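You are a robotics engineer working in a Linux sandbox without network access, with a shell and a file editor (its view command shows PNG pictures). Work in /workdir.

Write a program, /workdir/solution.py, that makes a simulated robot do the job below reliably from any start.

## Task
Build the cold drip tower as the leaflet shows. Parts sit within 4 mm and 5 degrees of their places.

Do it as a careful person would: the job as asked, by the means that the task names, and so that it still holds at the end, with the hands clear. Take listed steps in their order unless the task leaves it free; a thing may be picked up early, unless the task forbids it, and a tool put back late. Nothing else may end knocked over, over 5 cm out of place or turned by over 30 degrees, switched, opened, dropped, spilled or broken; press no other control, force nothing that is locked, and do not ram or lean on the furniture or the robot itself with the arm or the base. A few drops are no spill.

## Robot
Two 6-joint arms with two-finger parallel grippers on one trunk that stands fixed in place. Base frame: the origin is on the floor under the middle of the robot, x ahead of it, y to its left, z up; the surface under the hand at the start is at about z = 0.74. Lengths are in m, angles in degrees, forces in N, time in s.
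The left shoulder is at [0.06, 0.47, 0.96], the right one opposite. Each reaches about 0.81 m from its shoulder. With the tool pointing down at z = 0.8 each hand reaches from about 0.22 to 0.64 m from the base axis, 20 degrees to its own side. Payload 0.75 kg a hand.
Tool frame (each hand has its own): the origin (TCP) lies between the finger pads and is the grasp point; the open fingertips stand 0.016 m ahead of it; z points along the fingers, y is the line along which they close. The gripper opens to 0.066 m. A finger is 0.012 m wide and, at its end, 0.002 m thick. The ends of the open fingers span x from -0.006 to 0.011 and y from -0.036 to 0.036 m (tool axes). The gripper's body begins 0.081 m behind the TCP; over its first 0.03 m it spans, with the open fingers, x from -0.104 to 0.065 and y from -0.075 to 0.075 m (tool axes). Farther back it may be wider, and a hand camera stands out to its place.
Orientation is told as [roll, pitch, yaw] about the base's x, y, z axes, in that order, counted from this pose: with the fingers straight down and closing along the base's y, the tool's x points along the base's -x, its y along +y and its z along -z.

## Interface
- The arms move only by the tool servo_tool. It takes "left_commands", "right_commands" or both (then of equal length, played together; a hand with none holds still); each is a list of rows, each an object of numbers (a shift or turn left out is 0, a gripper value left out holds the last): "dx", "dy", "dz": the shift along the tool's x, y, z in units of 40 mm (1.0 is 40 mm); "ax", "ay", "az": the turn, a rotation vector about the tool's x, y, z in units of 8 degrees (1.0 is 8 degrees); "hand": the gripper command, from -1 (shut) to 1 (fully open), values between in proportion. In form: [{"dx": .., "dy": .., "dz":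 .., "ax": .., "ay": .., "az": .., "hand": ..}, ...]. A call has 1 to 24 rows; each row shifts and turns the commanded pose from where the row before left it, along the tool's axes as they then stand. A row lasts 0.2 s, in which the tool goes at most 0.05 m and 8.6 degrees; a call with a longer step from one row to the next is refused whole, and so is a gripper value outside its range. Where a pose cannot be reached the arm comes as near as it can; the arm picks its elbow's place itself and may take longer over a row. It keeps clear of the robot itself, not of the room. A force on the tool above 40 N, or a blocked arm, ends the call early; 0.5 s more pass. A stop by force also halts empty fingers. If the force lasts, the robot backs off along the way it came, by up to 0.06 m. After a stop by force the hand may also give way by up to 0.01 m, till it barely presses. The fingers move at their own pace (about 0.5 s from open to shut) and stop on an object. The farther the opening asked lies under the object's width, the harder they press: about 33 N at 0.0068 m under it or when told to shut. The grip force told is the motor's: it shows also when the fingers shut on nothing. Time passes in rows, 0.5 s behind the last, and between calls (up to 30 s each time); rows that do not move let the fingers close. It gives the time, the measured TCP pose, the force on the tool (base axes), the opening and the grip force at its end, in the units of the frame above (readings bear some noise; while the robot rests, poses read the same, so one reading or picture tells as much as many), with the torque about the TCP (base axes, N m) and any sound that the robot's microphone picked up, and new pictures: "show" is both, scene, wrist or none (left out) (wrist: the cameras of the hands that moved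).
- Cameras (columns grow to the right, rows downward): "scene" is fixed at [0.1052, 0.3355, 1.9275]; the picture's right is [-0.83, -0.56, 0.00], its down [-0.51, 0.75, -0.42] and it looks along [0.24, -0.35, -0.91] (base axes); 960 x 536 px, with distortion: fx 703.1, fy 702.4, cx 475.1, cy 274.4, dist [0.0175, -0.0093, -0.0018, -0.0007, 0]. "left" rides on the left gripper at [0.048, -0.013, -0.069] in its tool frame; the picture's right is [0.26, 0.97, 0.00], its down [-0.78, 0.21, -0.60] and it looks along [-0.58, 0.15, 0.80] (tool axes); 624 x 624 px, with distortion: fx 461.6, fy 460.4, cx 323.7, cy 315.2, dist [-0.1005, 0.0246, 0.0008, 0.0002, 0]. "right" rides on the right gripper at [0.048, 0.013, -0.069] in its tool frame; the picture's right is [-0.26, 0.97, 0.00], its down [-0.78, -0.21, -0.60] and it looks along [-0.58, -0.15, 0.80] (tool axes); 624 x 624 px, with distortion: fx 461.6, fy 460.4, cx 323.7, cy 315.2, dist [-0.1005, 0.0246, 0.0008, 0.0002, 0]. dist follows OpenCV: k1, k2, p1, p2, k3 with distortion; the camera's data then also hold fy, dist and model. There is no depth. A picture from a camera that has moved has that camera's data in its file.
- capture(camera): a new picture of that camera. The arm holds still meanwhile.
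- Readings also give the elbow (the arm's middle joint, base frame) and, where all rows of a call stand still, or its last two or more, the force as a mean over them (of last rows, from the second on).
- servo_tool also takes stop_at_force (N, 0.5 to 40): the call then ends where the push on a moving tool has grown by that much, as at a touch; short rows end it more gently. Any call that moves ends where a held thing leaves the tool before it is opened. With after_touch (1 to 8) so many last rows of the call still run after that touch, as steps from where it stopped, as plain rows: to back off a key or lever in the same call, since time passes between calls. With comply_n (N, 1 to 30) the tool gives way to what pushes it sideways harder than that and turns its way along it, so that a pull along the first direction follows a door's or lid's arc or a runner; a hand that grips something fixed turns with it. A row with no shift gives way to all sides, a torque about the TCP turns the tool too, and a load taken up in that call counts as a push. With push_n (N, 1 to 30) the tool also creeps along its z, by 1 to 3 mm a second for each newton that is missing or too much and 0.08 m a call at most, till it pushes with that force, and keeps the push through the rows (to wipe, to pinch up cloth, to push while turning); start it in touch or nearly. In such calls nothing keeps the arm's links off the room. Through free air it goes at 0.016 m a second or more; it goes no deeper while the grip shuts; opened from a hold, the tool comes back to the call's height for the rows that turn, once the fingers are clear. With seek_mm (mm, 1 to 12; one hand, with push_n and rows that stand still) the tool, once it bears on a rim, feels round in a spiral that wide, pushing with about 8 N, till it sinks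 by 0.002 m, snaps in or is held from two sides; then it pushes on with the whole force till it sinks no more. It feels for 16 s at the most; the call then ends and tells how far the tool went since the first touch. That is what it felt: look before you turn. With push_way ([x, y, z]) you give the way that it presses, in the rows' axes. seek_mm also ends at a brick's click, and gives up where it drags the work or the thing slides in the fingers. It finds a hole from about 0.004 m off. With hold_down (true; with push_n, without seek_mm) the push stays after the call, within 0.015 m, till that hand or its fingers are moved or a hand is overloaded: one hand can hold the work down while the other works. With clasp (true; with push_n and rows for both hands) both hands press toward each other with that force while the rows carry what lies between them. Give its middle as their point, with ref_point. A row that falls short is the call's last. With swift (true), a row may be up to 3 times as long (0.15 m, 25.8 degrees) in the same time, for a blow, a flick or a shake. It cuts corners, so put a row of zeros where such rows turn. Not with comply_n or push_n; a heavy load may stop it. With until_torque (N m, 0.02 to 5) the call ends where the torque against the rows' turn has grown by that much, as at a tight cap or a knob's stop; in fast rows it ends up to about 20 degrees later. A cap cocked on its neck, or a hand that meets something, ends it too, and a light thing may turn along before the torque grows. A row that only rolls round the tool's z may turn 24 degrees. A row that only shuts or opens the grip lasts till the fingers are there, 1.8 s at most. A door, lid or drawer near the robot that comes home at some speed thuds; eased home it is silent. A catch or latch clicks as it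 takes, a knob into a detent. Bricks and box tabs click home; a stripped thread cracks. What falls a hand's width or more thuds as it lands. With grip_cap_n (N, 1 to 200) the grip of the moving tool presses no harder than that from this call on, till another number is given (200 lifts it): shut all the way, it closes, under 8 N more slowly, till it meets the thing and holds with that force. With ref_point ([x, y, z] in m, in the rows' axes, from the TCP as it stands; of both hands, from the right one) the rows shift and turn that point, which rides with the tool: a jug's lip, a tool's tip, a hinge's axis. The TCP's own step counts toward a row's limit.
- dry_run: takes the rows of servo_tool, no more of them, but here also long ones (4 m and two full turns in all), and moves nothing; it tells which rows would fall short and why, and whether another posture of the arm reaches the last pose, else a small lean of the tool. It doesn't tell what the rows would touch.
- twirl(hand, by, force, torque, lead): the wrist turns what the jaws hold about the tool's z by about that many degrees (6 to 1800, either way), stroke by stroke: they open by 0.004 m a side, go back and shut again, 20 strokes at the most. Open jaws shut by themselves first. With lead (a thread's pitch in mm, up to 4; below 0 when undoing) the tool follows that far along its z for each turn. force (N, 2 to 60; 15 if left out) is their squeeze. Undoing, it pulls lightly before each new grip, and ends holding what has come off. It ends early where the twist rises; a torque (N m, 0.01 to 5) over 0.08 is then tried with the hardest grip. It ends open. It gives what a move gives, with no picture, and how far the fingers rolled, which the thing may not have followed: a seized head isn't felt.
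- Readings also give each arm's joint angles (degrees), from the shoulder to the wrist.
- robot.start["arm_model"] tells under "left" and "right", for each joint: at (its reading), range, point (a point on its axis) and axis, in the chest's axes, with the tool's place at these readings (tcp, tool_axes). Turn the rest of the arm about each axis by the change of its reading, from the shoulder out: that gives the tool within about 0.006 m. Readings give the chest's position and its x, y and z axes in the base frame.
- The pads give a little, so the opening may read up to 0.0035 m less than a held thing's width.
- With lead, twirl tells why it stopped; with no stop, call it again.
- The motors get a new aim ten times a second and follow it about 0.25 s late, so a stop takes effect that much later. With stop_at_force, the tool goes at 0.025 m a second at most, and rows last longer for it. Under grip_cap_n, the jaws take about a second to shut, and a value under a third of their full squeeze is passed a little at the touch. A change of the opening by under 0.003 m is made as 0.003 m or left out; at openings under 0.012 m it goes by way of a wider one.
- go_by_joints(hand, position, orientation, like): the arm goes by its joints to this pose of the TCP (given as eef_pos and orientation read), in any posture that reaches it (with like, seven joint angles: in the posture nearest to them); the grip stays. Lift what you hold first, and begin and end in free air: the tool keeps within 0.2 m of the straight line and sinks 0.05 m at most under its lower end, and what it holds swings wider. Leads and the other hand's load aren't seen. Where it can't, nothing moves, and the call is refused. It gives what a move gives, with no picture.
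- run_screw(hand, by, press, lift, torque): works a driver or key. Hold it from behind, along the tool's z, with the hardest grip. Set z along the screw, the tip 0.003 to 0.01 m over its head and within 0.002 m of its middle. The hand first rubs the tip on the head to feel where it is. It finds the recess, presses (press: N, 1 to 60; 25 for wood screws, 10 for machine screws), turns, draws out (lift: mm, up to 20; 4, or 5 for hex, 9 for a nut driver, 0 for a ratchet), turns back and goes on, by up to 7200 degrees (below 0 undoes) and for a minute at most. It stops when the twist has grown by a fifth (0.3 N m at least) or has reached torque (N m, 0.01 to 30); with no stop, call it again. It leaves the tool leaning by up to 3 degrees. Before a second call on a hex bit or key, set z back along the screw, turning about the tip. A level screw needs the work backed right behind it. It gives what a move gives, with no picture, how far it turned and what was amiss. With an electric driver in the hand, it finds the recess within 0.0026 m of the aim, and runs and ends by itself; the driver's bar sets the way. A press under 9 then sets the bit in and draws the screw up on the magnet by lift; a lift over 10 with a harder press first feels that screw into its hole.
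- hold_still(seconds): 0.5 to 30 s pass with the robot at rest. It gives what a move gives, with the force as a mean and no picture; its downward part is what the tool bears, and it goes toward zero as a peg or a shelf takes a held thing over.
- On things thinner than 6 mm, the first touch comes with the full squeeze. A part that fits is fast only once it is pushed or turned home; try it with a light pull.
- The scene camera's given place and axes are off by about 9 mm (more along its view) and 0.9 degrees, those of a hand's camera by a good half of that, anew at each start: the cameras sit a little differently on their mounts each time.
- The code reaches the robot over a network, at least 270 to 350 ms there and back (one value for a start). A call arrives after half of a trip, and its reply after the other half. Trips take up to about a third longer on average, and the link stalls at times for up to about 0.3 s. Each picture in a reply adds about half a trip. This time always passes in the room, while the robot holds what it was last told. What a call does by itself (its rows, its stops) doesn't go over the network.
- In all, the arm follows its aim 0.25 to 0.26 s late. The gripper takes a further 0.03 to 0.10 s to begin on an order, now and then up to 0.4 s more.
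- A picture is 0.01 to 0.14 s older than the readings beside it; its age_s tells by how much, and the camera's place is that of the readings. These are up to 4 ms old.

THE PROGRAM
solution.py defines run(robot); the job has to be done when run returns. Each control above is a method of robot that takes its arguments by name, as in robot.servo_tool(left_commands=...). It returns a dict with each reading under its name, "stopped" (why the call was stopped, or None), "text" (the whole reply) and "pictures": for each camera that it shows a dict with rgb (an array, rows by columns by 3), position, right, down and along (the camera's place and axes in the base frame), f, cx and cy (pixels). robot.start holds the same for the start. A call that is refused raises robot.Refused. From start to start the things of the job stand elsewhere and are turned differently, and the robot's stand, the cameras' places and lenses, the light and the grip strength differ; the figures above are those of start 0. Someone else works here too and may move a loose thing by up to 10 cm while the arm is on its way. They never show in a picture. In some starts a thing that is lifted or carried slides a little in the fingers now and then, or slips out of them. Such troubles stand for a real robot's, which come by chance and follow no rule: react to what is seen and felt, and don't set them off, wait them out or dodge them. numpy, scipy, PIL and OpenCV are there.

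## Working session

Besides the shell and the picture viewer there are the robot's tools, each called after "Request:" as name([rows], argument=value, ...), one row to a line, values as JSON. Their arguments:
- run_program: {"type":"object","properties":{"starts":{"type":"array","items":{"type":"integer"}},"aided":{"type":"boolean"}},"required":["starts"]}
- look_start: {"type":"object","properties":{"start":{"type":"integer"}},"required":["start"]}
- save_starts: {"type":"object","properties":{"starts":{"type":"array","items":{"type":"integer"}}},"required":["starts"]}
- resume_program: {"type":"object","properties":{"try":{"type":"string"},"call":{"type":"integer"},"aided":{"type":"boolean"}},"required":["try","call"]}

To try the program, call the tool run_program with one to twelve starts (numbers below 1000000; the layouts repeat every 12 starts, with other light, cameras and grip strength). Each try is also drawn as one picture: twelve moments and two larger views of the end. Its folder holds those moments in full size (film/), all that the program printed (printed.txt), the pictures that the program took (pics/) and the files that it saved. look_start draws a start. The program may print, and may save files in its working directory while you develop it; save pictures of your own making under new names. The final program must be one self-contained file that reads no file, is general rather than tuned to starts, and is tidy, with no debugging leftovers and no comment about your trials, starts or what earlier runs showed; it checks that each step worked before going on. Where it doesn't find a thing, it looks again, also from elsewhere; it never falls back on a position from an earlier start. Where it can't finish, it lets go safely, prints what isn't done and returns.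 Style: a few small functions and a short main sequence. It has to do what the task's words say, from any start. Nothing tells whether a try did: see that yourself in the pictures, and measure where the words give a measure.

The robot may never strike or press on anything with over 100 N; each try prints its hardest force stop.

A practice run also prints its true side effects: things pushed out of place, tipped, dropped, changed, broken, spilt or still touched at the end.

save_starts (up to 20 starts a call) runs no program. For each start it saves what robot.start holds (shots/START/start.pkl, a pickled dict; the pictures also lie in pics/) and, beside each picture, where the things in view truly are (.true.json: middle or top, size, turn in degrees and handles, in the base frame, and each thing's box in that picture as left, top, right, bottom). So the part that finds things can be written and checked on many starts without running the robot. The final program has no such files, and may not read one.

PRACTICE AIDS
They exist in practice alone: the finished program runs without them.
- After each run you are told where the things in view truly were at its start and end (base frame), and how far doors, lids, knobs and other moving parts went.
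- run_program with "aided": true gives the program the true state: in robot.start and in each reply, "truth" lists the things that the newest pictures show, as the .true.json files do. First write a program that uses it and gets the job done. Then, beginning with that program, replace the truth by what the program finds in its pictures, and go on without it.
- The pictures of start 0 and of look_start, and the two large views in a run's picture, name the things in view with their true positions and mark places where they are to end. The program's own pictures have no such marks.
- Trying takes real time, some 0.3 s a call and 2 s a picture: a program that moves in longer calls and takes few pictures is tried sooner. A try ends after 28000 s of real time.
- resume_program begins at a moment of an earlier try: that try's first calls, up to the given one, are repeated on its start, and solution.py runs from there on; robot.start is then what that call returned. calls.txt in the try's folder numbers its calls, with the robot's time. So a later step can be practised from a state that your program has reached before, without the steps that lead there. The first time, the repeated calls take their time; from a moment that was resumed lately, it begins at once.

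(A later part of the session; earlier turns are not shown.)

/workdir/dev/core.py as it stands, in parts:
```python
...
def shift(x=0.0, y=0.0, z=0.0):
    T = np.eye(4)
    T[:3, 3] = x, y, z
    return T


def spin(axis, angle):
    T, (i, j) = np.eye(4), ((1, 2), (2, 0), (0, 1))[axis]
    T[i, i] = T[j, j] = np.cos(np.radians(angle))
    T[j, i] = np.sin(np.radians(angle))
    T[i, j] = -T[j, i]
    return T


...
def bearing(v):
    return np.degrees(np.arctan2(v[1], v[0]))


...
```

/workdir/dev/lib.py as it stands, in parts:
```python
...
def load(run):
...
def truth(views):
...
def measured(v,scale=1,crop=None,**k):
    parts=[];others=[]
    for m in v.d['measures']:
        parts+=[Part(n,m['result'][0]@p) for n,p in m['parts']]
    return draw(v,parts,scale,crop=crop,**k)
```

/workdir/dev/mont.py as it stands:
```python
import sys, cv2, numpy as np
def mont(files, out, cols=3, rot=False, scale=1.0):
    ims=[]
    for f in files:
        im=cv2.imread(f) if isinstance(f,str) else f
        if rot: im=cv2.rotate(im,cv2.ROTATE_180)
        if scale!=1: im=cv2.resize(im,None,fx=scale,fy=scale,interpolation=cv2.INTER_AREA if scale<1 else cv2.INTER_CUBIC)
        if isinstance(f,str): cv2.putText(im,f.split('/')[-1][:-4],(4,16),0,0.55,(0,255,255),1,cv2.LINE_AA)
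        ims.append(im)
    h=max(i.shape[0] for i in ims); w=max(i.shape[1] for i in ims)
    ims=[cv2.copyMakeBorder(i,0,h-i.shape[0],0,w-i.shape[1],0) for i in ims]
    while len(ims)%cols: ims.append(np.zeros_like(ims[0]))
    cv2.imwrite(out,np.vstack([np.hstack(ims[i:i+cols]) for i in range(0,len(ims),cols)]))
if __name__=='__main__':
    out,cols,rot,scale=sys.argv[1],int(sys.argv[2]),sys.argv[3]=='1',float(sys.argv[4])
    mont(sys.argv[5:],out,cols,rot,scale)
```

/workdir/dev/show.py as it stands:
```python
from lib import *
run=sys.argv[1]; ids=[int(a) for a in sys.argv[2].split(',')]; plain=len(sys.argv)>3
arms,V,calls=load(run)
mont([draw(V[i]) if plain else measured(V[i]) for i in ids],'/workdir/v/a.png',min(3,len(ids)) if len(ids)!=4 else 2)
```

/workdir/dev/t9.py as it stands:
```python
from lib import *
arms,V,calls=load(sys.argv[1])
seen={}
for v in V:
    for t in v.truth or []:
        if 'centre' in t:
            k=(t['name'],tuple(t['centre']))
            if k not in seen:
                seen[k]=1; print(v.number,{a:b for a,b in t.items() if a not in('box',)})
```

```bash
cd /workdir/dev; python3 show.py 011_start16 102,103,104,119,120,121; python3 t9.py 011_start16 | grep -E "shelf|pillar|base" | cut -c1-200 | tail -42
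```

```text
133 {'name': 'walnut pillar', 'centre': [0.588, -0.023, 0.937], 'size': [0.022, 0.021, 0.126], 'yaw': 7.0, 'tilt': 0, 'foot_top_z': [0.874, 1.0]}
133 {'name': 'walnut shelf', 'centre': [0.515, -0.016, 0.868], 'size': [0.14, 0.125, 0.012], 'yaw': 35.0, 'tilt': 0, 'foot_top_z': [0.862, 0.874]}
134 {'name': 'walnut pillar', 'centre': [0.463, 0.228, 0.803], 'size': [0.022, 0.021, 0.126], 'yaw': -2.0, 'tilt': 1, 'foot_top_z': [0.74, 0.867]}
135 {'name': 'walnut pillar', 'centre': [0.463, 0.226, 0.803], 'size': [0.022, 0.021, 0.126], 'yaw': -2.0, 'tilt': 0, 'foot_top_z': [0.74, 0.866]}
161 {'name': 'walnut pillar', 'centre': [0.462, 0.226, 0.838], 'size': [0.022, 0.021, 0.126], 'yaw': -2.0, 'tilt': 0, 'foot_top_z': [0.774, 0.901]}
162 {'name': 'walnut pillar', 'centre': [0.491, 0.001, 0.939], 'size': [0.022, 0.021, 0.126], 'yaw': 60.0, 'tilt': 13, 'foot_top_z': [0.874, 1.004]}
162 {'name': 'walnut pillar', 'centre': [0.5, -0.091, 0.826], 'size': [0.022, 0.021, 0.126], 'yaw': 23.0, 'tilt': 5, 'foot_top_z': [0.762, 0.89]}
162 {'name': 'walnut pillar', 'centre': [0.487, 0.019, 0.826], 'size': [0.022, 0.021, 0.126], 'yaw': 72.0, 'tilt': 5, 'foot_top_z': [0.762, 0.89]}
162 {'name': 'walnut pillar', 'centre': [0.484, 0.023, 0.971], 'size': [0.022, 0.021, 0.126], 'yaw': -19.0, 'tilt': 6, 'foot_top_z': [0.907, 1.035]}
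162 {'name': 'walnut shelf', 'centre': [0.516, -0.023, 0.869], 'size': [0.14, 0.125, 0.012], 'yaw': 38.0, 'tilt': 1, 'foot_top_z': [0.862, 0.876]}
163 {'name': 'walnut pillar', 'centre': [0.501, 0.008, 0.939], 'size': [0.022, 0.021, 0.126], 'yaw': 62.0, 'tilt': 13, 'foot_top_z': [0.875, 1.004]}
163 {'name': 'walnut pillar', 'centre': [0.501, -0.089, 0.826], 'size': [0.022, 0.021, 0.126], 'yaw': 23.0, 'tilt': 4, 'foot_top_z': [0.762, 0.889]}
163 {'name': 'walnut pillar', 'centre': [0.49, 0.021, 0.826], 'size': [0.022, 0.021, 0.126], 'yaw': 72.0, 'tilt': 4, 'foot_top_z': [0.762, 0.889]}
163 {'name': 'walnut pillar', 'centre': [0.479, 0.016, 0.939], 'size': [0.022, 0.021, 0.126], 'yaw': -24.0, 'tilt': 11, 'foot_top_z': [0.874, 1.003]}
163 {'name': 'walnut pillar', 'centre': [0.593, -0.026, 0.938], 'size': [0.022, 0.021, 0.126], 'yaw': 8.0, 'tilt': 0, 'foot_top_z': [0.875, 1.001]}
163 {'name': 'walnut pillar', 'centre': [0.591, -0.025, 0.825], 'size': [0.022, 0.021, 0.126], 'yaw': 22.0, 'tilt': 3, 'foot_top_z': [0.762, 0.889]}
163 {'name': 'walnut shelf', 'centre': [0.52, -0.02, 0.869], 'size': [0.14, 0.125, 0.012], 'yaw': 36.0, 'tilt': 0, 'foot_top_z': [0.863, 0.875]}
164 {'name': 'walnut pillar', 'centre': [0.494, 0.015, 0.94], 'size': [0.022, 0.021, 0.126], 'yaw': 62.0, 'tilt': 9, 'foot_top_z': [0.875, 1.004]}
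164 {'name': 'walnut pillar', 'centre': [0.299, 0.012, 0.842], 'size': [0.022, 0.021, 0.126], 'yaw': -64.0, 'tilt': 3, 'foot_top_z': [0.779, 0.906]}
165 {'name': 'walnut pillar', 'centre': [0.301, 0.008, 0.803], 'size': [0.022, 0.021, 0.126], 'yaw': -64.0, 'tilt': 0, 'foot_top_z': [0.74, 0.866]}
181 {'name': 'walnut pillar', 'centre': [0.299, 0.006, 0.837], 'size': [0.022, 0.021, 0.126], 'yaw': -65.0, 'tilt': 0, 'foot_top_z': [0.774, 0.9]}
182 {'name': 'walnut pillar', 'centre': [0.504, 0.018, 0.94], 'size': [0.022, 0.021, 0.126], 'yaw': 63.0, 'tilt': 12, 'foot_top_z': [0.875, 1.004]}
182 {'name': 'walnut pillar', 'centre': [0.498, -0.086, 0.825], 'size': [0.022, 0.021, 0.126], 'yaw': 23.0, 'tilt': 1, 'foot_top_z': [0.762, 0.888]}
182 {'name': 'walnut pillar', 'centre': [0.491, 0.024, 0.826], 'size': [0.022, 0.021, 0.126], 'yaw': 73.0, 'tilt': 3, 'foot_top_z': [0.762, 0.889]}
182 {'name': 'walnut pillar', 'centre': [0.478, 0.019, 0.971], 'size': [0.022, 0.021, 0.126], 'yaw': -53.0, 'tilt': 0, 'foot_top_z': [0.908, 1.035]}
182 {'name': 'walnut pillar', 'centre': [0.592, -0.026, 0.938], 'size': [0.022, 0.021, 0.126], 'yaw': 5.0, 'tilt': 0, 'foot_top_z': [0.875, 1.001]}
182 {'name': 'walnut pillar', 'centre': [0.59, -0.024, 0.825], 'size': [0.022, 0.021, 0.126], 'yaw': 20.0, 'tilt': 2, 'foot_top_z': [0.762, 0.889]}
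182 {'name': 'walnut shelf', 'centre': [0.519, -0.015, 0.869], 'size': [0.14, 0.125, 0.012], 'yaw': 33.0, 'tilt': 0, 'foot_top_z': [0.862, 0.875]}
183 {'name': 'walnut pillar', 'centre': [0.488, 0.024, 0.937], 'size': [0.022, 0.021, 0.126], 'yaw': 63.0, 'tilt': 0, 'foot_top_z': [0.874, 1.0]}
183 {'name': 'walnut pillar', 'centre': [0.519, -0.349, 0.844], 'size': [0.022, 0.021, 0.126], 'yaw': -124.0, 'tilt': 0, 'foot_top_z': [0.781, 0.907]}
184 {'name': 'walnut pillar', 'centre': [0.519, -0.349, 0.803], 'size': [0.022, 0.021, 0.126], 'yaw': -124.0, 'tilt': 1, 'foot_top_z': [0.74, 0.866]}
185 {'name': 'walnut pillar', 'centre': [0.518, -0.35, 0.803], 'size': [0.022, 0.021, 0.126], 'yaw': -124.0, 'tilt': 0, 'foot_top_z': [0.74, 0.866]}
224 {'name': 'walnut pillar', 'centre': [0.52, -0.35, 0.836], 'size': [0.022, 0.021, 0.126], 'yaw': -122.0, 'tilt': 0, 'foot_top_z': [0.773, 0.899]}
225 {'name': 'walnut pillar', 'centre': [0.476, 0.032, 1.037], 'size': [0.022, 0.021, 0.126], 'yaw': 18.0, 'tilt': 1, 'foot_top_z': [0.974, 1.1]}
226 {'name': 'walnut pillar', 'centre': [0.498, 0.006, 0.938], 'size': [0.022, 0.021, 0.126], 'yaw': 62.0, 'tilt': 16, 'foot_top_z': [0.873, 1.003]}
226 {'name': 'walnut pillar', 'centre': [0.489, 0.022, 0.825], 'size': [0.022, 0.021, 0.126], 'yaw': 73.0, 'tilt': 2, 'foot_top_z': [0.762, 0.889]}
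226 {'name': 'walnut pillar', 'centre': [0.485, 0.005, 1.039], 'size': [0.022, 0.021, 0.126], 'yaw': 8.0, 'tilt': 4, 'foot_top_z': [0.975, 1.103]}
226 {'name': 'walnut pillar', 'centre': [0.59, -0.025, 0.937], 'size': [0.022, 0.021, 0.126], 'yaw': 7.0, 'tilt': 0, 'foot_top_z': [0.874, 1.0]}
226 {'name': 'walnut shelf', 'centre': [0.517, -0.018, 0.869], 'size': [0.14, 0.125, 0.012], 'yaw': 35.0, 'tilt': 0, 'foot_top_z': [0.862, 0.875]}
227 {'name': 'walnut pillar', 'centre': [0.508, -0.353, 0.901], 'size': [0.022, 0.021, 0.126], 'yaw': 69.0, 'tilt': 4, 'foot_top_z': [0.837, 0.964]}
228 {'name': 'walnut pillar', 'centre': [0.319, -0.073, 0.906], 'size': [0.022, 0.021, 0.126], 'yaw': 114.0, 'tilt': 2, 'foot_top_z': [0.842, 0.969]}
229 {'name': 'walnut pillar', 'centre': [0.499, -0.311, 0.912], 'size': [0.022, 0.021, 0.126], 'yaw': 84.0, 'tilt': 1, 'foot_top_z': [0.848, 0.975]}
```

View /workdir/v/a.png

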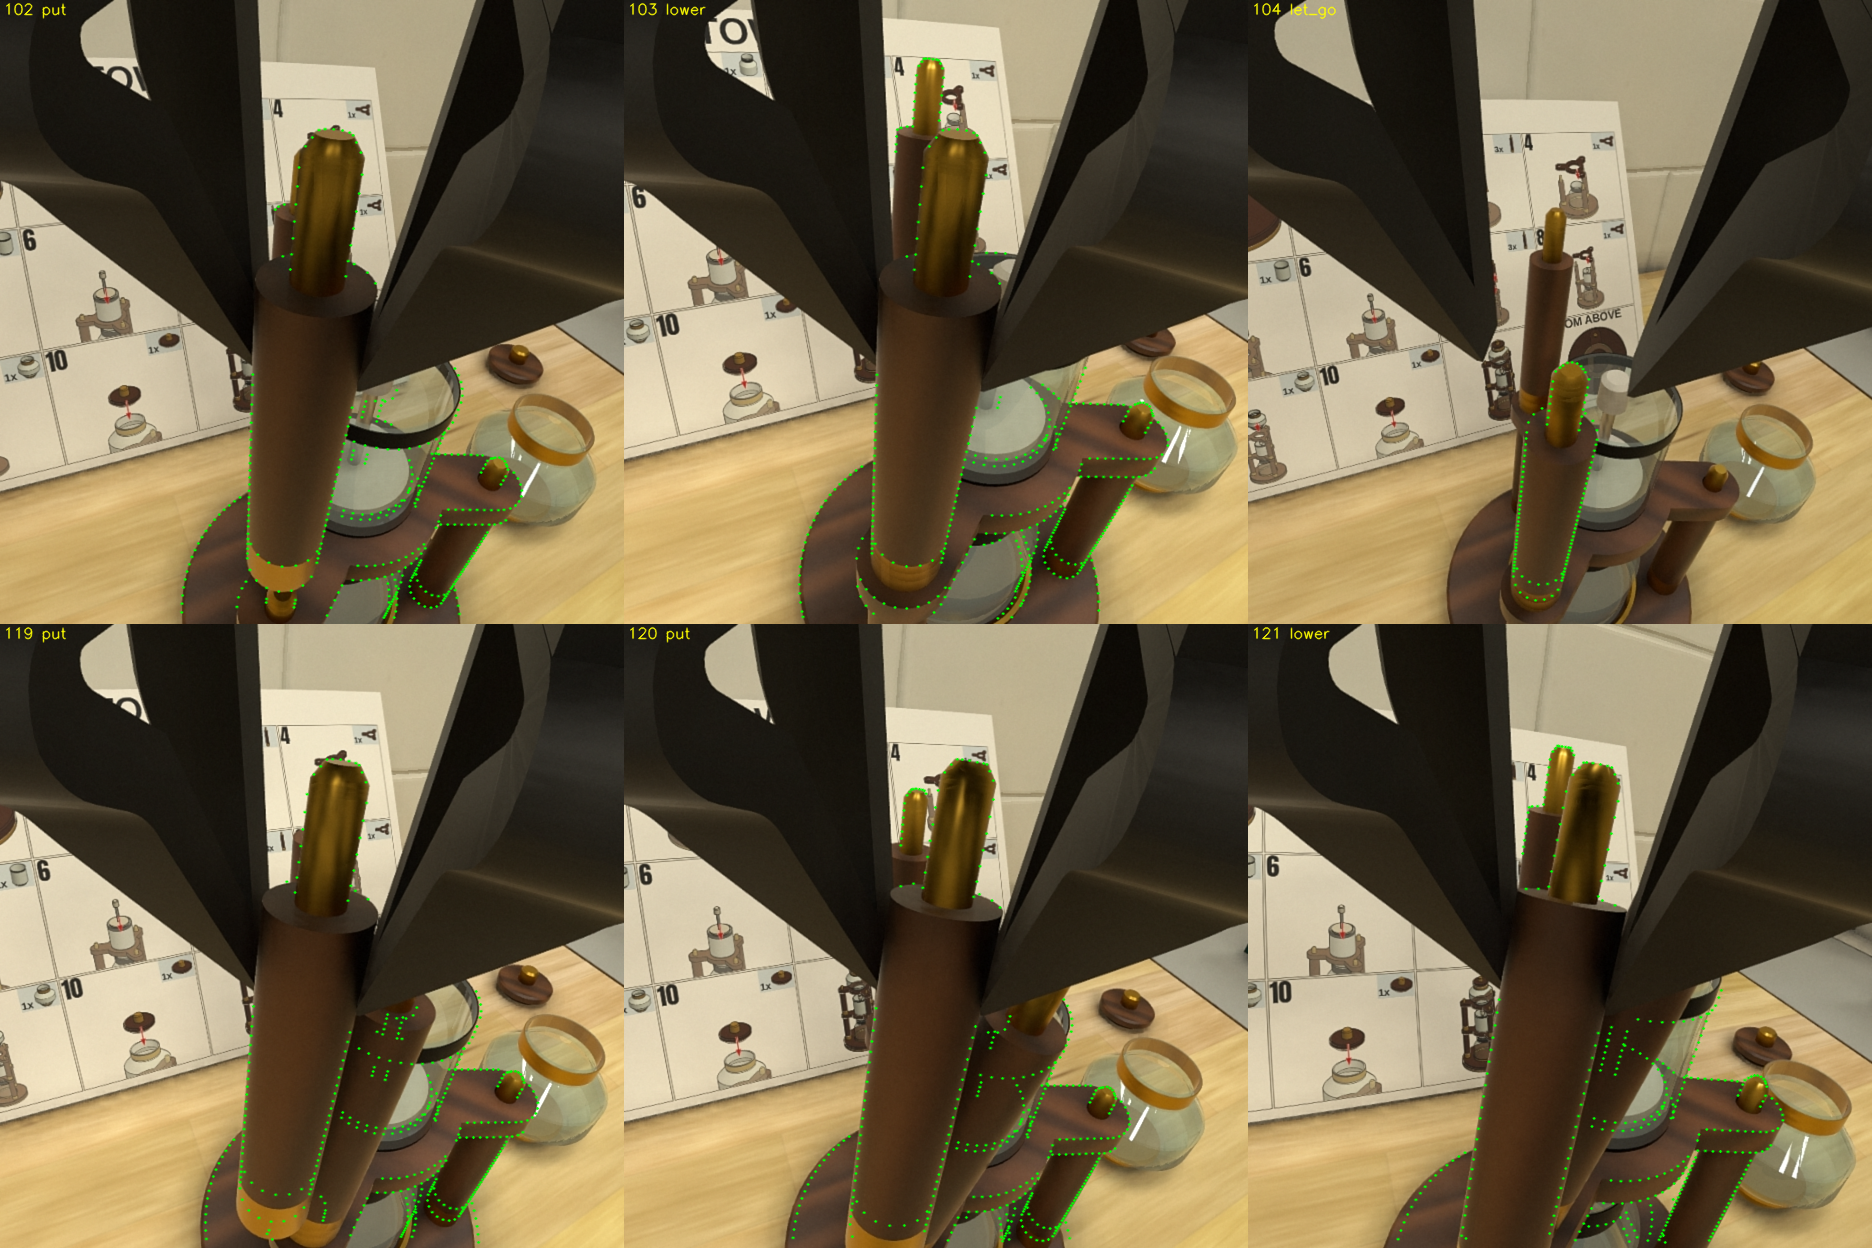

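```bash
cd /workdir; grep FOUND runs/011_start16/trace.txt | cut -c1-520; grep -h FOUND runs/011_start18/trace.txt | head -3 | cut -c1-620; cd dev; python3 t9.py 011_start16 | grep -E "pillar" | awk '$1>=100 && $1<=122' | cut -c1-200
```

```text
[45 469s c86s] FOUND missing [] base [520. -28. 740.]; leaflet [672.   5. 740.]; shelf [341. 156. 740.]; pillar [623. 244. 752.]; shelf [426. 315. 740.]; pillar [568. 239. 752.]; carafe [ 398. -183.  740.]; pillar [558. 351. 752.]; flask [ 528. -203.  740.]; pillar [618. 300. 752.]; pillar [563. 295. 752.]; pillar [613. 355. 752.]; lid [ 642. -327.  740.]; chamber [ 302. -199.  740.]; filter [ 527. -373.  740.]
[76 639s c98s] FOUND missing [] base [520. -28. 740.]; leaflet [672.   5. 740.]; shelf [341. 156. 740.]; pillar [623. 244. 752.]; shelf [426. 315. 740.]; pillar [568. 239. 752.]; pillar [558. 351. 752.]; flask [ 528. -203.  740.]; pillar [618. 300. 752.]; pillar [563. 295. 752.]; pillar [613. 355. 752.]; lid [ 642. -327.  740.]; chamber [ 302. -199.  740.]; filter [ 527. -373.  740.]; carafe [ 336. -113.  740.]
[170 983s c115s] FOUND missing [] base [519. -28. 740.]; leaflet [672.   5. 740.]; shelf [341. 156. 740.]; pillar [623. 244. 752.]; shelf [426. 315. 740.]; pillar [558. 351. 752.]; flask [ 528. -203.  740.]; pillar [618. 300. 752.]; pillar [563. 295. 752.]; pillar [613. 355. 752.]; lid [ 642. -327.  740.]; chamber [ 302. -199.  740.]; filter [ 527. -373.  740.]; pillar [472. 203. 740.]
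[445 1986s c184s] FOUND missing [] base [519. -27. 740.]; leaflet [672.   5. 740.]; shelf [341. 156. 740.]; flask [ 528. -203.  740.]; pillar [613. 355. 752.]; lid [ 642. -327.  740.]; pillar [ 207. -439.  752.]
[583 2660s c224s] FOUND missing ['pillar'] base [520. -28. 740.]; leaflet [672.   5. 740.]; shelf [341. 156. 740.]; flask [ 528. -203.  740.]; lid [ 642. -327.  740.]; pillar [458. 230. 740.]
[609 2775s c236s] FOUND missing [] base [520. -28. 740.]; leaflet [672.   5. 740.]; shelf [341. 156. 740.]; flask [ 528. -203.  740.]; lid [ 642. -327.  740.]; pillar [458. 230. 740.]; pillar [ 205. -291.  752.]
[672 3039s c260s] FOUND missing [] base [519. -34. 740.]; leaflet [672.   5. 740.]; shelf [341. 156. 740.]; flask [ 528. -203.  740.]; lid [ 642. -327.  740.]; pillar [296.  11. 740.]; pillar [ 208. -439.  740.]
[726 3284s c282s] FOUND missing ['pillar'] base [520. -28. 740.]; leaflet [672.   5. 740.]; shelf [341. 156. 740.]; flask [ 528. -203.  740.]; lid [ 642. -327.  740.]; pillar [ 513. -348.  740.]
[752 3386s c298s] FOUND missing ['pillar'] base [520. -28. 740.]; leaflet [672.   5. 740.]; shelf [341. 156. 740.]; flask [ 528. -203.  740.]; lid [ 642. -327.  740.]; pillar [ 513. -348.  740.]
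[778 3501s c316s] FOUND missing [] base [520. -28. 740.]; leaflet [672.   5. 740.]; shelf [341. 156. 740.]; flask [ 528. -203.  740.]; lid [ 642. -327.  740.]; pillar [ 513. -348.  740.]; pillar [ 208. -437.  740.]
[44 391s c78s] FOUND missing [] base [425. -68. 740.]; leaflet [639. -63. 740.]; pillar [569. 190. 752.]; carafe [ 414. -419.  740.]; shelf [355. 280. 740.]; pillar [499. 294. 752.]; shelf [372. 115. 740.]; pillar [562. 246. 752.]; chamber [ 389. -299.  740.]; pillar [506. 239. 752.]; pillar [514. 183. 752.]; pillar [554. 302. 752.]; flask [ 517. -230.  740.]; lid [ 651. -333.  740.]; filter [ 507. -361.  740.]
[95 661s c93s] FOUND missing ['carafe'] base [424. -68. 740.]; leaflet [639. -63. 740.]; pillar [569. 190. 752.]; shelf [355. 280. 740.]; pillar [499. 294. 752.]; shelf [372. 115. 740.]; pillar [562. 246. 752.]; chamber [ 389. -299.  740.]; pillar [506. 239. 752.]; pillar [514. 183. 752.]; pillar [554. 302. 752.]; flask [ 517. -230.  740.]; lid [ 651. -333.  740.]; filter [ 507. -361.  740.]
[268 1326s c137s] FOUND missing [] base [424. -67. 740.]; leaflet [639. -63. 740.]; pillar [569. 190. 752.]; shelf [355. 280. 740.]; pillar [562. 246. 752.]; pillar [514. 183. 752.]; flask [ 517. -230.  740.]; lid [ 651. -333.  740.]; filter [ 507. -361.  740.]; chamber [ 386. -297.  740.]
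101 {'name': 'walnut pillar', 'centre': [0.564, 0.349, 0.848], 'size': [0.022, 0.021, 0.126], 'yaw': 94.0, 'tilt': 0, 'foot_top_z': [0.785, 0.911]}
102 {'name': 'walnut pillar', 'centre': [0.491, 0.024, 0.969], 'size': [0.022, 0.021, 0.126], 'yaw': 66.0, 'tilt': 0, 'foot_top_z': [0.906, 1.032]}
103 {'name': 'walnut pillar', 'centre': [0.488, 0.023, 0.937], 'size': [0.022, 0.021, 0.126], 'yaw': 66.0, 'tilt': 0, 'foot_top_z': [0.874, 1.0]}
104 {'name': 'walnut pillar', 'centre': [0.497, -0.087, 0.825], 'size': [0.022, 0.021, 0.126], 'yaw': 24.0, 'tilt': 0, 'foot_top_z': [0.762, 0.888]}
118 {'name': 'walnut pillar', 'centre': [0.62, 0.355, 0.849], 'size': [0.022, 0.021, 0.126], 'yaw': 95.0, 'tilt': 1, 'foot_top_z': [0.786, 0.913]}
119 {'name': 'walnut pillar', 'centre': [0.491, 0.009, 0.939], 'size': [0.022, 0.021, 0.126], 'yaw': 67.0, 'tilt': 9, 'foot_top_z': [0.874, 1.003]}
119 {'name': 'walnut pillar', 'centre': [0.488, 0.021, 0.825], 'size': [0.022, 0.021, 0.126], 'yaw': 70.0, 'tilt': 3, 'foot_top_z': [0.762, 0.889]}
119 {'name': 'walnut pillar', 'centre': [0.49, 0.03, 0.971], 'size': [0.022, 0.021, 0.126], 'yaw': 67.0, 'tilt': 7, 'foot_top_z': [0.906, 1.035]}
119 {'name': 'walnut pillar', 'centre': [0.59, -0.026, 0.938], 'size': [0.022, 0.021, 0.126], 'yaw': 13.0, 'tilt': 0, 'foot_top_z': [0.875, 1.001]}
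119 {'name': 'walnut pillar', 'centre': [0.589, -0.025, 0.825], 'size': [0.022, 0.021, 0.126], 'yaw': 25.0, 'tilt': 2, 'foot_top_z': [0.762, 0.889]}
120 {'name': 'walnut pillar', 'centre': [0.485, 0.003, 0.94], 'size': [0.022, 0.021, 0.126], 'yaw': 66.0, 'tilt': 13, 'foot_top_z': [0.875, 1.004]}
120 {'name': 'walnut pillar', 'centre': [0.5, -0.09, 0.826], 'size': [0.022, 0.021, 0.126], 'yaw': 25.0, 'tilt': 4, 'foot_top_z': [0.762, 0.889]}
120 {'name': 'walnut pillar', 'centre': [0.487, 0.02, 0.826], 'size': [0.022, 0.021, 0.126], 'yaw': 69.0, 'tilt': 4, 'foot_top_z': [0.762, 0.889]}
120 {'name': 'walnut pillar', 'centre': [0.485, 0.021, 0.971], 'size': [0.022, 0.021, 0.126], 'yaw': 64.0, 'tilt': 12, 'foot_top_z': [0.907, 1.036]}
120 {'name': 'walnut pillar', 'centre': [0.59, -0.024, 0.937], 'size': [0.022, 0.021, 0.126], 'yaw': 15.0, 'tilt': 1, 'foot_top_z': [0.874, 1.0]}
121 {'name': 'walnut pillar', 'centre': [0.488, -0.003, 0.939], 'size': [0.022, 0.021, 0.126], 'yaw': 65.0, 'tilt': 16, 'foot_top_z': [0.874, 1.004]}
121 {'name': 'walnut pillar', 'centre': [0.5, -0.092, 0.826], 'size': [0.022, 0.021, 0.126], 'yaw': 24.0, 'tilt': 6, 'foot_top_z': [0.762, 0.89]}
121 {'name': 'walnut pillar', 'centre': [0.488, 0.018, 0.826], 'size': [0.022, 0.021, 0.126], 'yaw': 69.0, 'tilt': 5, 'foot_top_z': [0.762, 0.89]}
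121 {'name': 'walnut pillar', 'centre': [0.482, 0.02, 0.939], 'size': [0.022, 0.021, 0.126], 'yaw': 65.0, 'tilt': 13, 'foot_top_z': [0.875, 1.003]}
121 {'name': 'walnut pillar', 'centre': [0.591, -0.028, 0.938], 'size': [0.022, 0.021, 0.126], 'yaw': 14.0, 'tilt': 0, 'foot_top_z': [0.875, 1.001]}
121 {'name': 'walnut pillar', 'centre': [0.589, -0.026, 0.825], 'size': [0.022, 0.021, 0.126], 'yaw': 26.0, 'tilt': 3, 'foot_top_z': [0.762, 0.889]}
122 {'name': 'walnut pillar', 'centre': [0.482, 0.02, 0.964], 'size': [0.022, 0.021, 0.126], 'yaw': 65.0, 'tilt': 14, 'foot_top_z': [0.9, 1.028]}
```

```bash
cd /workdir; sed -n '/PLAN left tilt 54 shelf \[402/,/^\[500 /p' runs/011_start12/trace.txt | cut -c1-170 | head -70; cd dev; python3 t9.py 011_start12 | grep -E "shelf|pillar" | awk '$1>=90 && $1<=112' | cut -c1-200
```

```text
[415 1856s c165s] PLAN left tilt 54 shelf [402. 223. 740.] hd 54 -> shelf [ 542. -124.  974.] hd -57 final
[421 1883s c166s]   view 97 measure_part shelf [-0.3  0.9 -0.7  0.  -0.1  0.1] match 0.81 n 275
[423 1890s c167s]   view 98 measure_part shelf [ 0.2 -0.1  0.4  0.  -0.   0. ] match 0.78 n 205
[425 1897s c167s]     grip 28.9 force 32.3
[428 1908s c167s]   view 99 measure_load shelf [-0.  -0.  -0.9 -0.1  0.2 -0.4] match 0.77 n 76
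[432 1939s c171s]   view 100 measure_load shelf [ 0.8 -0.  -1.4 -0.4  0.3 -0.1] match 0.77 n 78
[432 1940s c171s]   view 100 measure_tower pillar [0.7 1.  0.5 0.2 0.  0.1] match 0.84 n 203
[437 1954s c171s]   lowered False [-1.9 -0.1 28.1 -0.4  0.8 -0.2] F [7.2, -8.1, -2.8]
[439 1961s c172s]   view 101 measure_load shelf [ 0.3 -0.1 -0.6 -0.1  0.1 -0.2] match 0.76 n 79
[439 1962s c172s]   view 101 measure_tower pillar [0.  0.1 0.7 0.2 0.1 0.1] match 0.86 n 187
[444 1976s c172s]   lowered False [-2.7  1.3 29.1  0.1  1.3 -0.3] F [9.5, -11.7, -1.2]
[446 1984s c173s]   view 102 measure_load shelf [ 0.  -0.2 -0.  -0.2  0.1 -0.1] match 0.79 n 79
[446 1986s c173s]   view 102 measure_tower pillar [-0.2  0.   0.8  0.2  0.1  0.1] match 0.86 n 197
[449 1998s c173s]   lowered False [-2.5 -0.4 29.1 -0.2  1.4 -0.3] F [-2.1, 2.2, -1.1]
[451 2005s c174s]   view 103 measure_load shelf [-0.2 -0.   0.2  0.1  0.6  0.1] match 0.78 n 84
[451 2006s c174s]   view 103 measure_tower pillar [ 0.1  0.   0.6  0.2  0.  -0.1] match 0.90 n 178
[457 2021s c174s]   lowered False [-1.6 -0.9 25.8 -0.2  0.8  0.1] F [4.0, -6.1, 0.7]
[459 2028s c175s]   view 104 measure_load shelf [ 0.1 -0.  -0.1 -0.1 -0.  -0.1] match 0.78 n 84
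[459 2028s c176s]   view 104 measure_tower pillar [-0.2 -0.1  0.6  0.2  0.   0. ] match 0.87 n 197
[469 2047s c176s]   lowered False [-2.6 -1.6 29.2 -0.1  1.5  0.3] F [-12.4, 13.2, -2.7]
[471 2055s c176s]   view 105 measure_load shelf [ 0.1  0.1 -0.1  0.1  0.1  0. ] match 0.75 n 85
[471 2056s c177s]   view 105 measure_tower pillar [-0.  -0.2  0.6  0.2  0.   0. ] match 0.87 n 183
[480 2077s c177s]     settled 2.3
[481 2082s c177s]   lowered False [-1.1 -0.9 26.2 -0.1  0.9  0.3] F [15.6, -18.4, 1.3]
[483 2089s c177s]   view 106 measure_load shelf [ 0.  -0.1 -0.  -0.1 -0.1 -0.1] match 0.77 n 84
[483 2090s c178s]   view 106 measure_tower pillar [ 0.1 -0.1  0.5  0.2  0.   0. ] match 0.88 n 201
[488 2107s c178s]   lowered False [-1.7  1.3 28.3 -0.2  0.9 -0.2] F [17.3, -16.8, 1.5]
[490 2115s c178s]   view 107 measure_load shelf [-0.2 -0.   0.3  0.2  0.   0.1] match 0.76 n 84
[490 2116s c179s]   view 107 measure_tower pillar [0.1 0.4 0.5 0.2 0.  0. ] match 0.85 n 198
[492 2125s c179s]   lowered False [-2.5 -0.4 28.5  0.1  1.2  0.2] F [-1.0, 3.5, 1.3]
[493 2131s c179s] TROUBLE the shelf does not go in
[493 2131s c179s] FREE HAND
[498 2162s c183s]   view 108 measure_load shelf [-0.7  0.2  2.4  0.3  1.3 -0.8] match 0.63 n 90
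[501 2172s c183s]   view 109 measure_load shelf [-0.5  0.2  0.4  0.5 -0.7  1.3] match 0.80 n 86
[501 2172s c183s]   lowered True [-1.5  0.2  1.8 -0.7  1.1 -1.2] F [-10.8, 2.6, 7.1]
[505 2185s c184s]   view 110 measure_part shelf [-0.8 -0.1 -0.2  0.  -0.2 -1.3] match 0.79 n 268
[533 2278s c186s] FOUND missing [] base [ 543. -123.  740.]; leaflet [649. -81. 740.]; lid [ 510. -438.  740.]; flask [ 580. -275.  740.]; shelf [405. 152. 740.]
[533 2279s c187s] PLAN left tilt 54 shelf [405. 152. 740.] hd -121 -> shelf [ 543. -123.  974.] hd -56 final
[539 2306s c188s]   view 122 measure_part shelf [-5.5  3.7  0.1  0.1 -0.  -2.8] match 0.19 n 271
[539 2306s c188s] TROUBLE the shelf is not where it was
[539 2306s c188s] FREE HAND
[565 2408s c207s] FOUND missing [] base [ 543. -123.  740.]; leaflet [649. -81. 740.]; lid [ 510. -438.  740.]; flask [ 580. -275.  740.]; shelf [375.  85. 740.]
[565 2409s c207s] PLAN right tilt 20 shelf [375.  85. 740.] hd 119 -> shelf [ 543. -123.  974.] hd 64 final
[570 2448s c208s]   view 134 measure_part shelf [ 1.4 -0.8  2.   0.2  0.2  0.1] match 0.86 n 223
[572 2454s c209s]   view 135 measure_part shelf [-0.1 -0.1  0.2  0.1  0.   0. ] match 0.82 n 204
[574 2462s c209s]     grip 28.9 force 31.9
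[577 2473s c210s]   view 136 measure_load shelf [ 0.7  0.2 -0.1  0.   0.2 -0. ] match 0.82 n 113
[582 2501s c211s]   view 137 measure_load shelf [-0.2  0.   0.3  0.2  4.   0.1] match 0.76 n 108
[582 2501s c212s]   view 137 measure_tower pillar [ 0.4 -1.  -0.6 -0.   0.1 -0.1] match 0.62 n 260
[584 2513s c212s]   lowered False [-1.9 -0.4 23.8  0.   0.7  0.2] F [15.0, 8.4, 2.2]
[586 2521s c213s]   view 138 measure_load shelf [ 0.1 -0.  -0.1 -0.1 -1.6  0.1] match 0.79 n 111
[586 2522s c213s]   view 138 measure_tower pillar [ 0.  -0.9 -0.4  0.   0.1  0.2] match 0.59 n 287
[592 2550s c214s]   view 139 measure_load shelf [-0.   0.   0.2  0.  -0.  -0. ] match 0.77 n 94
[592 2550s c215s]   view 139 measure_tower pillar [-0.1  0.9 -0.5 -0.1  0.1 -0. ] match 0.51 n 290
[592 2550s c215s]   lowered True [-0.2  0.2  0.8  0.1  0.4 -0.1] F [3.1, 1.0, 4.9]
[596 2568s c215s]   view 140 measure_part shelf [ 0.1  0.3  0.3 -0.2  0.2 -0. ] match 0.70 n 181
[596 2570s c217s] PLAN right tilt 30 flask [ 580. -275.  740.] hd 30 -> flask [ 543. -124.  974.] hd 34 final
[602 2589s c218s]   view 141 measure_part flask [-0.7  0.3  0.3  0.1 -0.  -0. ] match 0.71 n 99
[604 2595s c219s]   view 142 measure_part flask [ 0.3 -0.   0.   0.1 -0.   0. ] match 0.67 n 93
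[606 2600s c219s]     grip 53.4 force 31.4
[609 2610s c219s]   view 143 measure_load flask [ 0.8  0.2  0.2  0.3  0.4 -0.2] match 0.74 n 71
[614 2635s c220s]   view 144 measure_load flask [ 0.1 -0.  -0.1 -0.3  0.1  0.2] match 0.88 n 71
[614 2636s c221s]   view 144 measure_tower shelf [ 0.7 -0.7  0.2 -0.  -0.   0.2] match 1.00 n 3
[626 2676s c222s]   view 145 measure_load flask [ 0.  0.  0. -0.  0.  0.] match 0.83 n 71
[626 2676s c222s]   view 145 measure_tower shelf [ 0.3  0.6  0.5  0.   0.  -0.4] match 0.88 n 28
[626 2676s c222s]   lowered True [ 0.6  0.8  1.7  0.2 -0.3  0.1] F [16.4, 10.6, 4.8]
[630 2693s c223s]   view 146 measure_part flask [ 0.3  0.1  1.3  0.  -0.2  0. ] match 0.81 n 93
[630 2694s c223s] PLAN right tilt 30 lid [ 510. -438.  740.] hd 45 -> lid [ 544. -124. 1056.] hd 34 final
[635 2708s c224s]   view 147 measure_part lid [ 0.2 -1.  -1.6  0.   0.  -0. ] match 0.79 n 68
[636 2712s c224s]     settled 1.6
90 {'name': 'walnut pillar', 'centre': [0.344, -0.008, 0.803], 'size': [0.022, 0.021, 0.126], 'yaw': 60.0, 'tilt': 0, 'foot_top_z': [0.74, 0.866]}
93 {'name': 'walnut pillar', 'centre': [0.345, -0.008, 0.836], 'size': [0.022, 0.021, 0.126], 'yaw': 60.0, 'tilt': 1, 'foot_top_z': [0.773, 0.9]}
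94 {'name': 'walnut pillar', 'centre': [0.509, -0.176, 0.969], 'size': [0.022, 0.021, 0.126], 'yaw': 34.0, 'tilt': 1, 'foot_top_z': [0.906, 1.032]}
95 {'name': 'walnut pillar', 'centre': [0.51, -0.179, 0.937], 'size': [0.022, 0.021, 0.126], 'yaw': 34.0, 'tilt': 0, 'foot_top_z': [0.874, 1.0]}
96 {'name': 'walnut pillar', 'centre': [0.51, -0.18, 0.937], 'size': [0.022, 0.021, 0.126], 'yaw': 34.0, 'tilt': 0, 'foot_top_z': [0.874, 1.0]}
99 {'name': 'walnut shelf', 'centre': [0.418, 0.22, 0.781], 'size': [0.14, 0.125, 0.012], 'yaw': -96.0, 'tilt': 0, 'foot_top_z': [0.775, 0.787]}
100 {'name': 'walnut shelf', 'centre': [0.534, -0.139, 1.024], 'size': [0.14, 0.125, 0.012], 'yaw': 153.0, 'tilt': 1, 'foot_top_z': [1.017, 1.031]}
101 {'name': 'walnut shelf', 'centre': [0.534, -0.142, 1.028], 'size': [0.14, 0.125, 0.012], 'yaw': 152.0, 'tilt': 2, 'foot_top_z': [1.019, 1.036]}
102 {'name': 'walnut pillar', 'centre': [0.504, -0.071, 0.937], 'size': [0.022, 0.021, 0.126], 'yaw': 94.0, 'tilt': 0, 'foot_top_z': [0.874, 1.0]}
102 {'name': 'walnut shelf', 'centre': [0.534, -0.144, 1.025], 'size': [0.14, 0.125, 0.012], 'yaw': 152.0, 'tilt': 2, 'foot_top_z': [1.016, 1.034]}
103 {'name': 'walnut shelf', 'centre': [0.536, -0.143, 1.027], 'size': [0.14, 0.125, 0.012], 'yaw': 152.0, 'tilt': 2, 'foot_top_z': [1.019, 1.036]}
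104 {'name': 'walnut shelf', 'centre': [0.534, -0.14, 1.024], 'size': [0.14, 0.125, 0.012], 'yaw': 152.0, 'tilt': 2, 'foot_top_z': [1.016, 1.032]}
105 {'name': 'walnut shelf', 'centre': [0.535, -0.143, 1.027], 'size': [0.14, 0.125, 0.012], 'yaw': 153.0, 'tilt': 2, 'foot_top_z': [1.018, 1.035]}
106 {'name': 'walnut shelf', 'centre': [0.531, -0.142, 1.025], 'size': [0.14, 0.125, 0.012], 'yaw': 152.0, 'tilt': 1, 'foot_top_z': [1.017, 1.033]}
107 {'name': 'walnut shelf', 'centre': [0.534, -0.141, 1.025], 'size': [0.14, 0.125, 0.012], 'yaw': 152.0, 'tilt': 1, 'foot_top_z': [1.017, 1.032]}
108 {'name': 'walnut shelf', 'centre': [0.382, 0.152, 0.785], 'size': [0.14, 0.125, 0.012], 'yaw': 88.0, 'tilt': 0, 'foot_top_z': [0.779, 0.792]}
109 {'name': 'walnut shelf', 'centre': [0.386, 0.153, 0.748], 'size': [0.14, 0.125, 0.012], 'yaw': 89.0, 'tilt': 1, 'foot_top_z': [0.74, 0.755]}
110 {'name': 'walnut shelf', 'centre': [0.386, 0.152, 0.746], 'size': [0.14, 0.125, 0.012], 'yaw': 89.0, 'tilt': 0, 'foot_top_z': [0.74, 0.752]}
```

```bash
cd /workdir/dev; cat > t12.py <<'E'
from lib import *
arms,V,calls=load('011_start12')
mont([measured(V[i],1.5) for i in (100,103)],'/workdir/v/a.png',2)
for i in range(100,108):
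    v=V[i]; L,T=v.d['measures'][-2:]
    load_=L['result'][0]@L['parts'][0][1]; tower=T['result'][0]@T['frame']
    t=[t for t in v.truth if t['name']=='walnut shelf' and t['centre'][2]>1][0]
    c=np.array(t['centre'])*1000; p=shift(*c)@spin(Z,t['yaw']+90)@shift(-16,0,-6)
    print(i,'load',load_[:3,3],'%.1f'%bearing(load_[:,0]),'tower',tower[:3,3],'%.1f'%bearing(tower[:,0]),'rel',load_[:3,3]-tower[:3,3],'true load',p[:3,3],t['yaw']+90)
for k,L in truth(V[95:108]).items():
    if 'pillar' in k or 'base' in k: print(k,[(c,y) for c,y,t in L])
E
python3 t12.py
```

```text
100 load [ 544.35 -121.67 1018.75] 124.1 tower [ 542.63 -122.92  974.52] 3.5 rel [ 1.72  1.24 44.23] true load [ 541.26 -124.74 1018.  ] 243.0
101 load [ 544.24 -124.79 1022.1 ] 123.3 tower [ 542.66 -122.84  974.67] 3.6 rel [ 1.58 -1.96 47.43] true load [ 541.51 -127.87 1022.  ] 242.0
102 load [ 543.94 -126.18 1019.62] 123.5 tower [ 542.49 -122.85  974.77] 3.7 rel [ 1.45 -3.34 44.85] true load [ 541.51 -129.87 1019.  ] 242.0
103 load [ 546.05 -126.15 1021.86] 122.9 tower [ 542.61 -122.79  974.64] 3.6 rel [ 3.45 -3.36 47.22] true load [ 543.51 -128.87 1021.  ] 242.0
104 load [ 543.98 -122.88 1018.47] 123.8 tower [ 542.36 -122.86  974.59] 3.6 rel [ 1.62 -0.01 43.88] true load [ 541.51 -125.87 1018.  ] 242.0
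105 load [ 544.91 -125.94 1020.84] 123.9 tower [ 542.34 -123.06  974.61] 3.7 rel [ 2.58 -2.88 46.23] true load [ 542.26 -128.74 1021.  ] 243.0
106 load [ 541.34 -124.23 1019.43] 123.8 tower [ 542.45 -123.19  974.54] 3.7 rel [-1.11 -1.04 44.89] true load [ 538.51 -127.87 1019.  ] 242.0
107 load [ 543.96 -123.27 1019.03] 123.3 tower [ 542.55 -122.82  974.55] 3.7 rel [ 1.42 -0.45 44.48] true load [ 541.51 -126.87 1019.  ] 242.0
tower base [(array([ 539., -124.,  758.]), -87.0)]
walnut pillar [(array([504., -70., 825.]), 94.0), (array([ 510., -180.,  825.]), 37.0), (array([ 603., -120.,  825.]), 112.0), (array([ 603., -120.,  937.]), 48.0), (array([504., -70., 937.]), 93.0), (array([ 510., -179.,  937.]), 34.0)]
```

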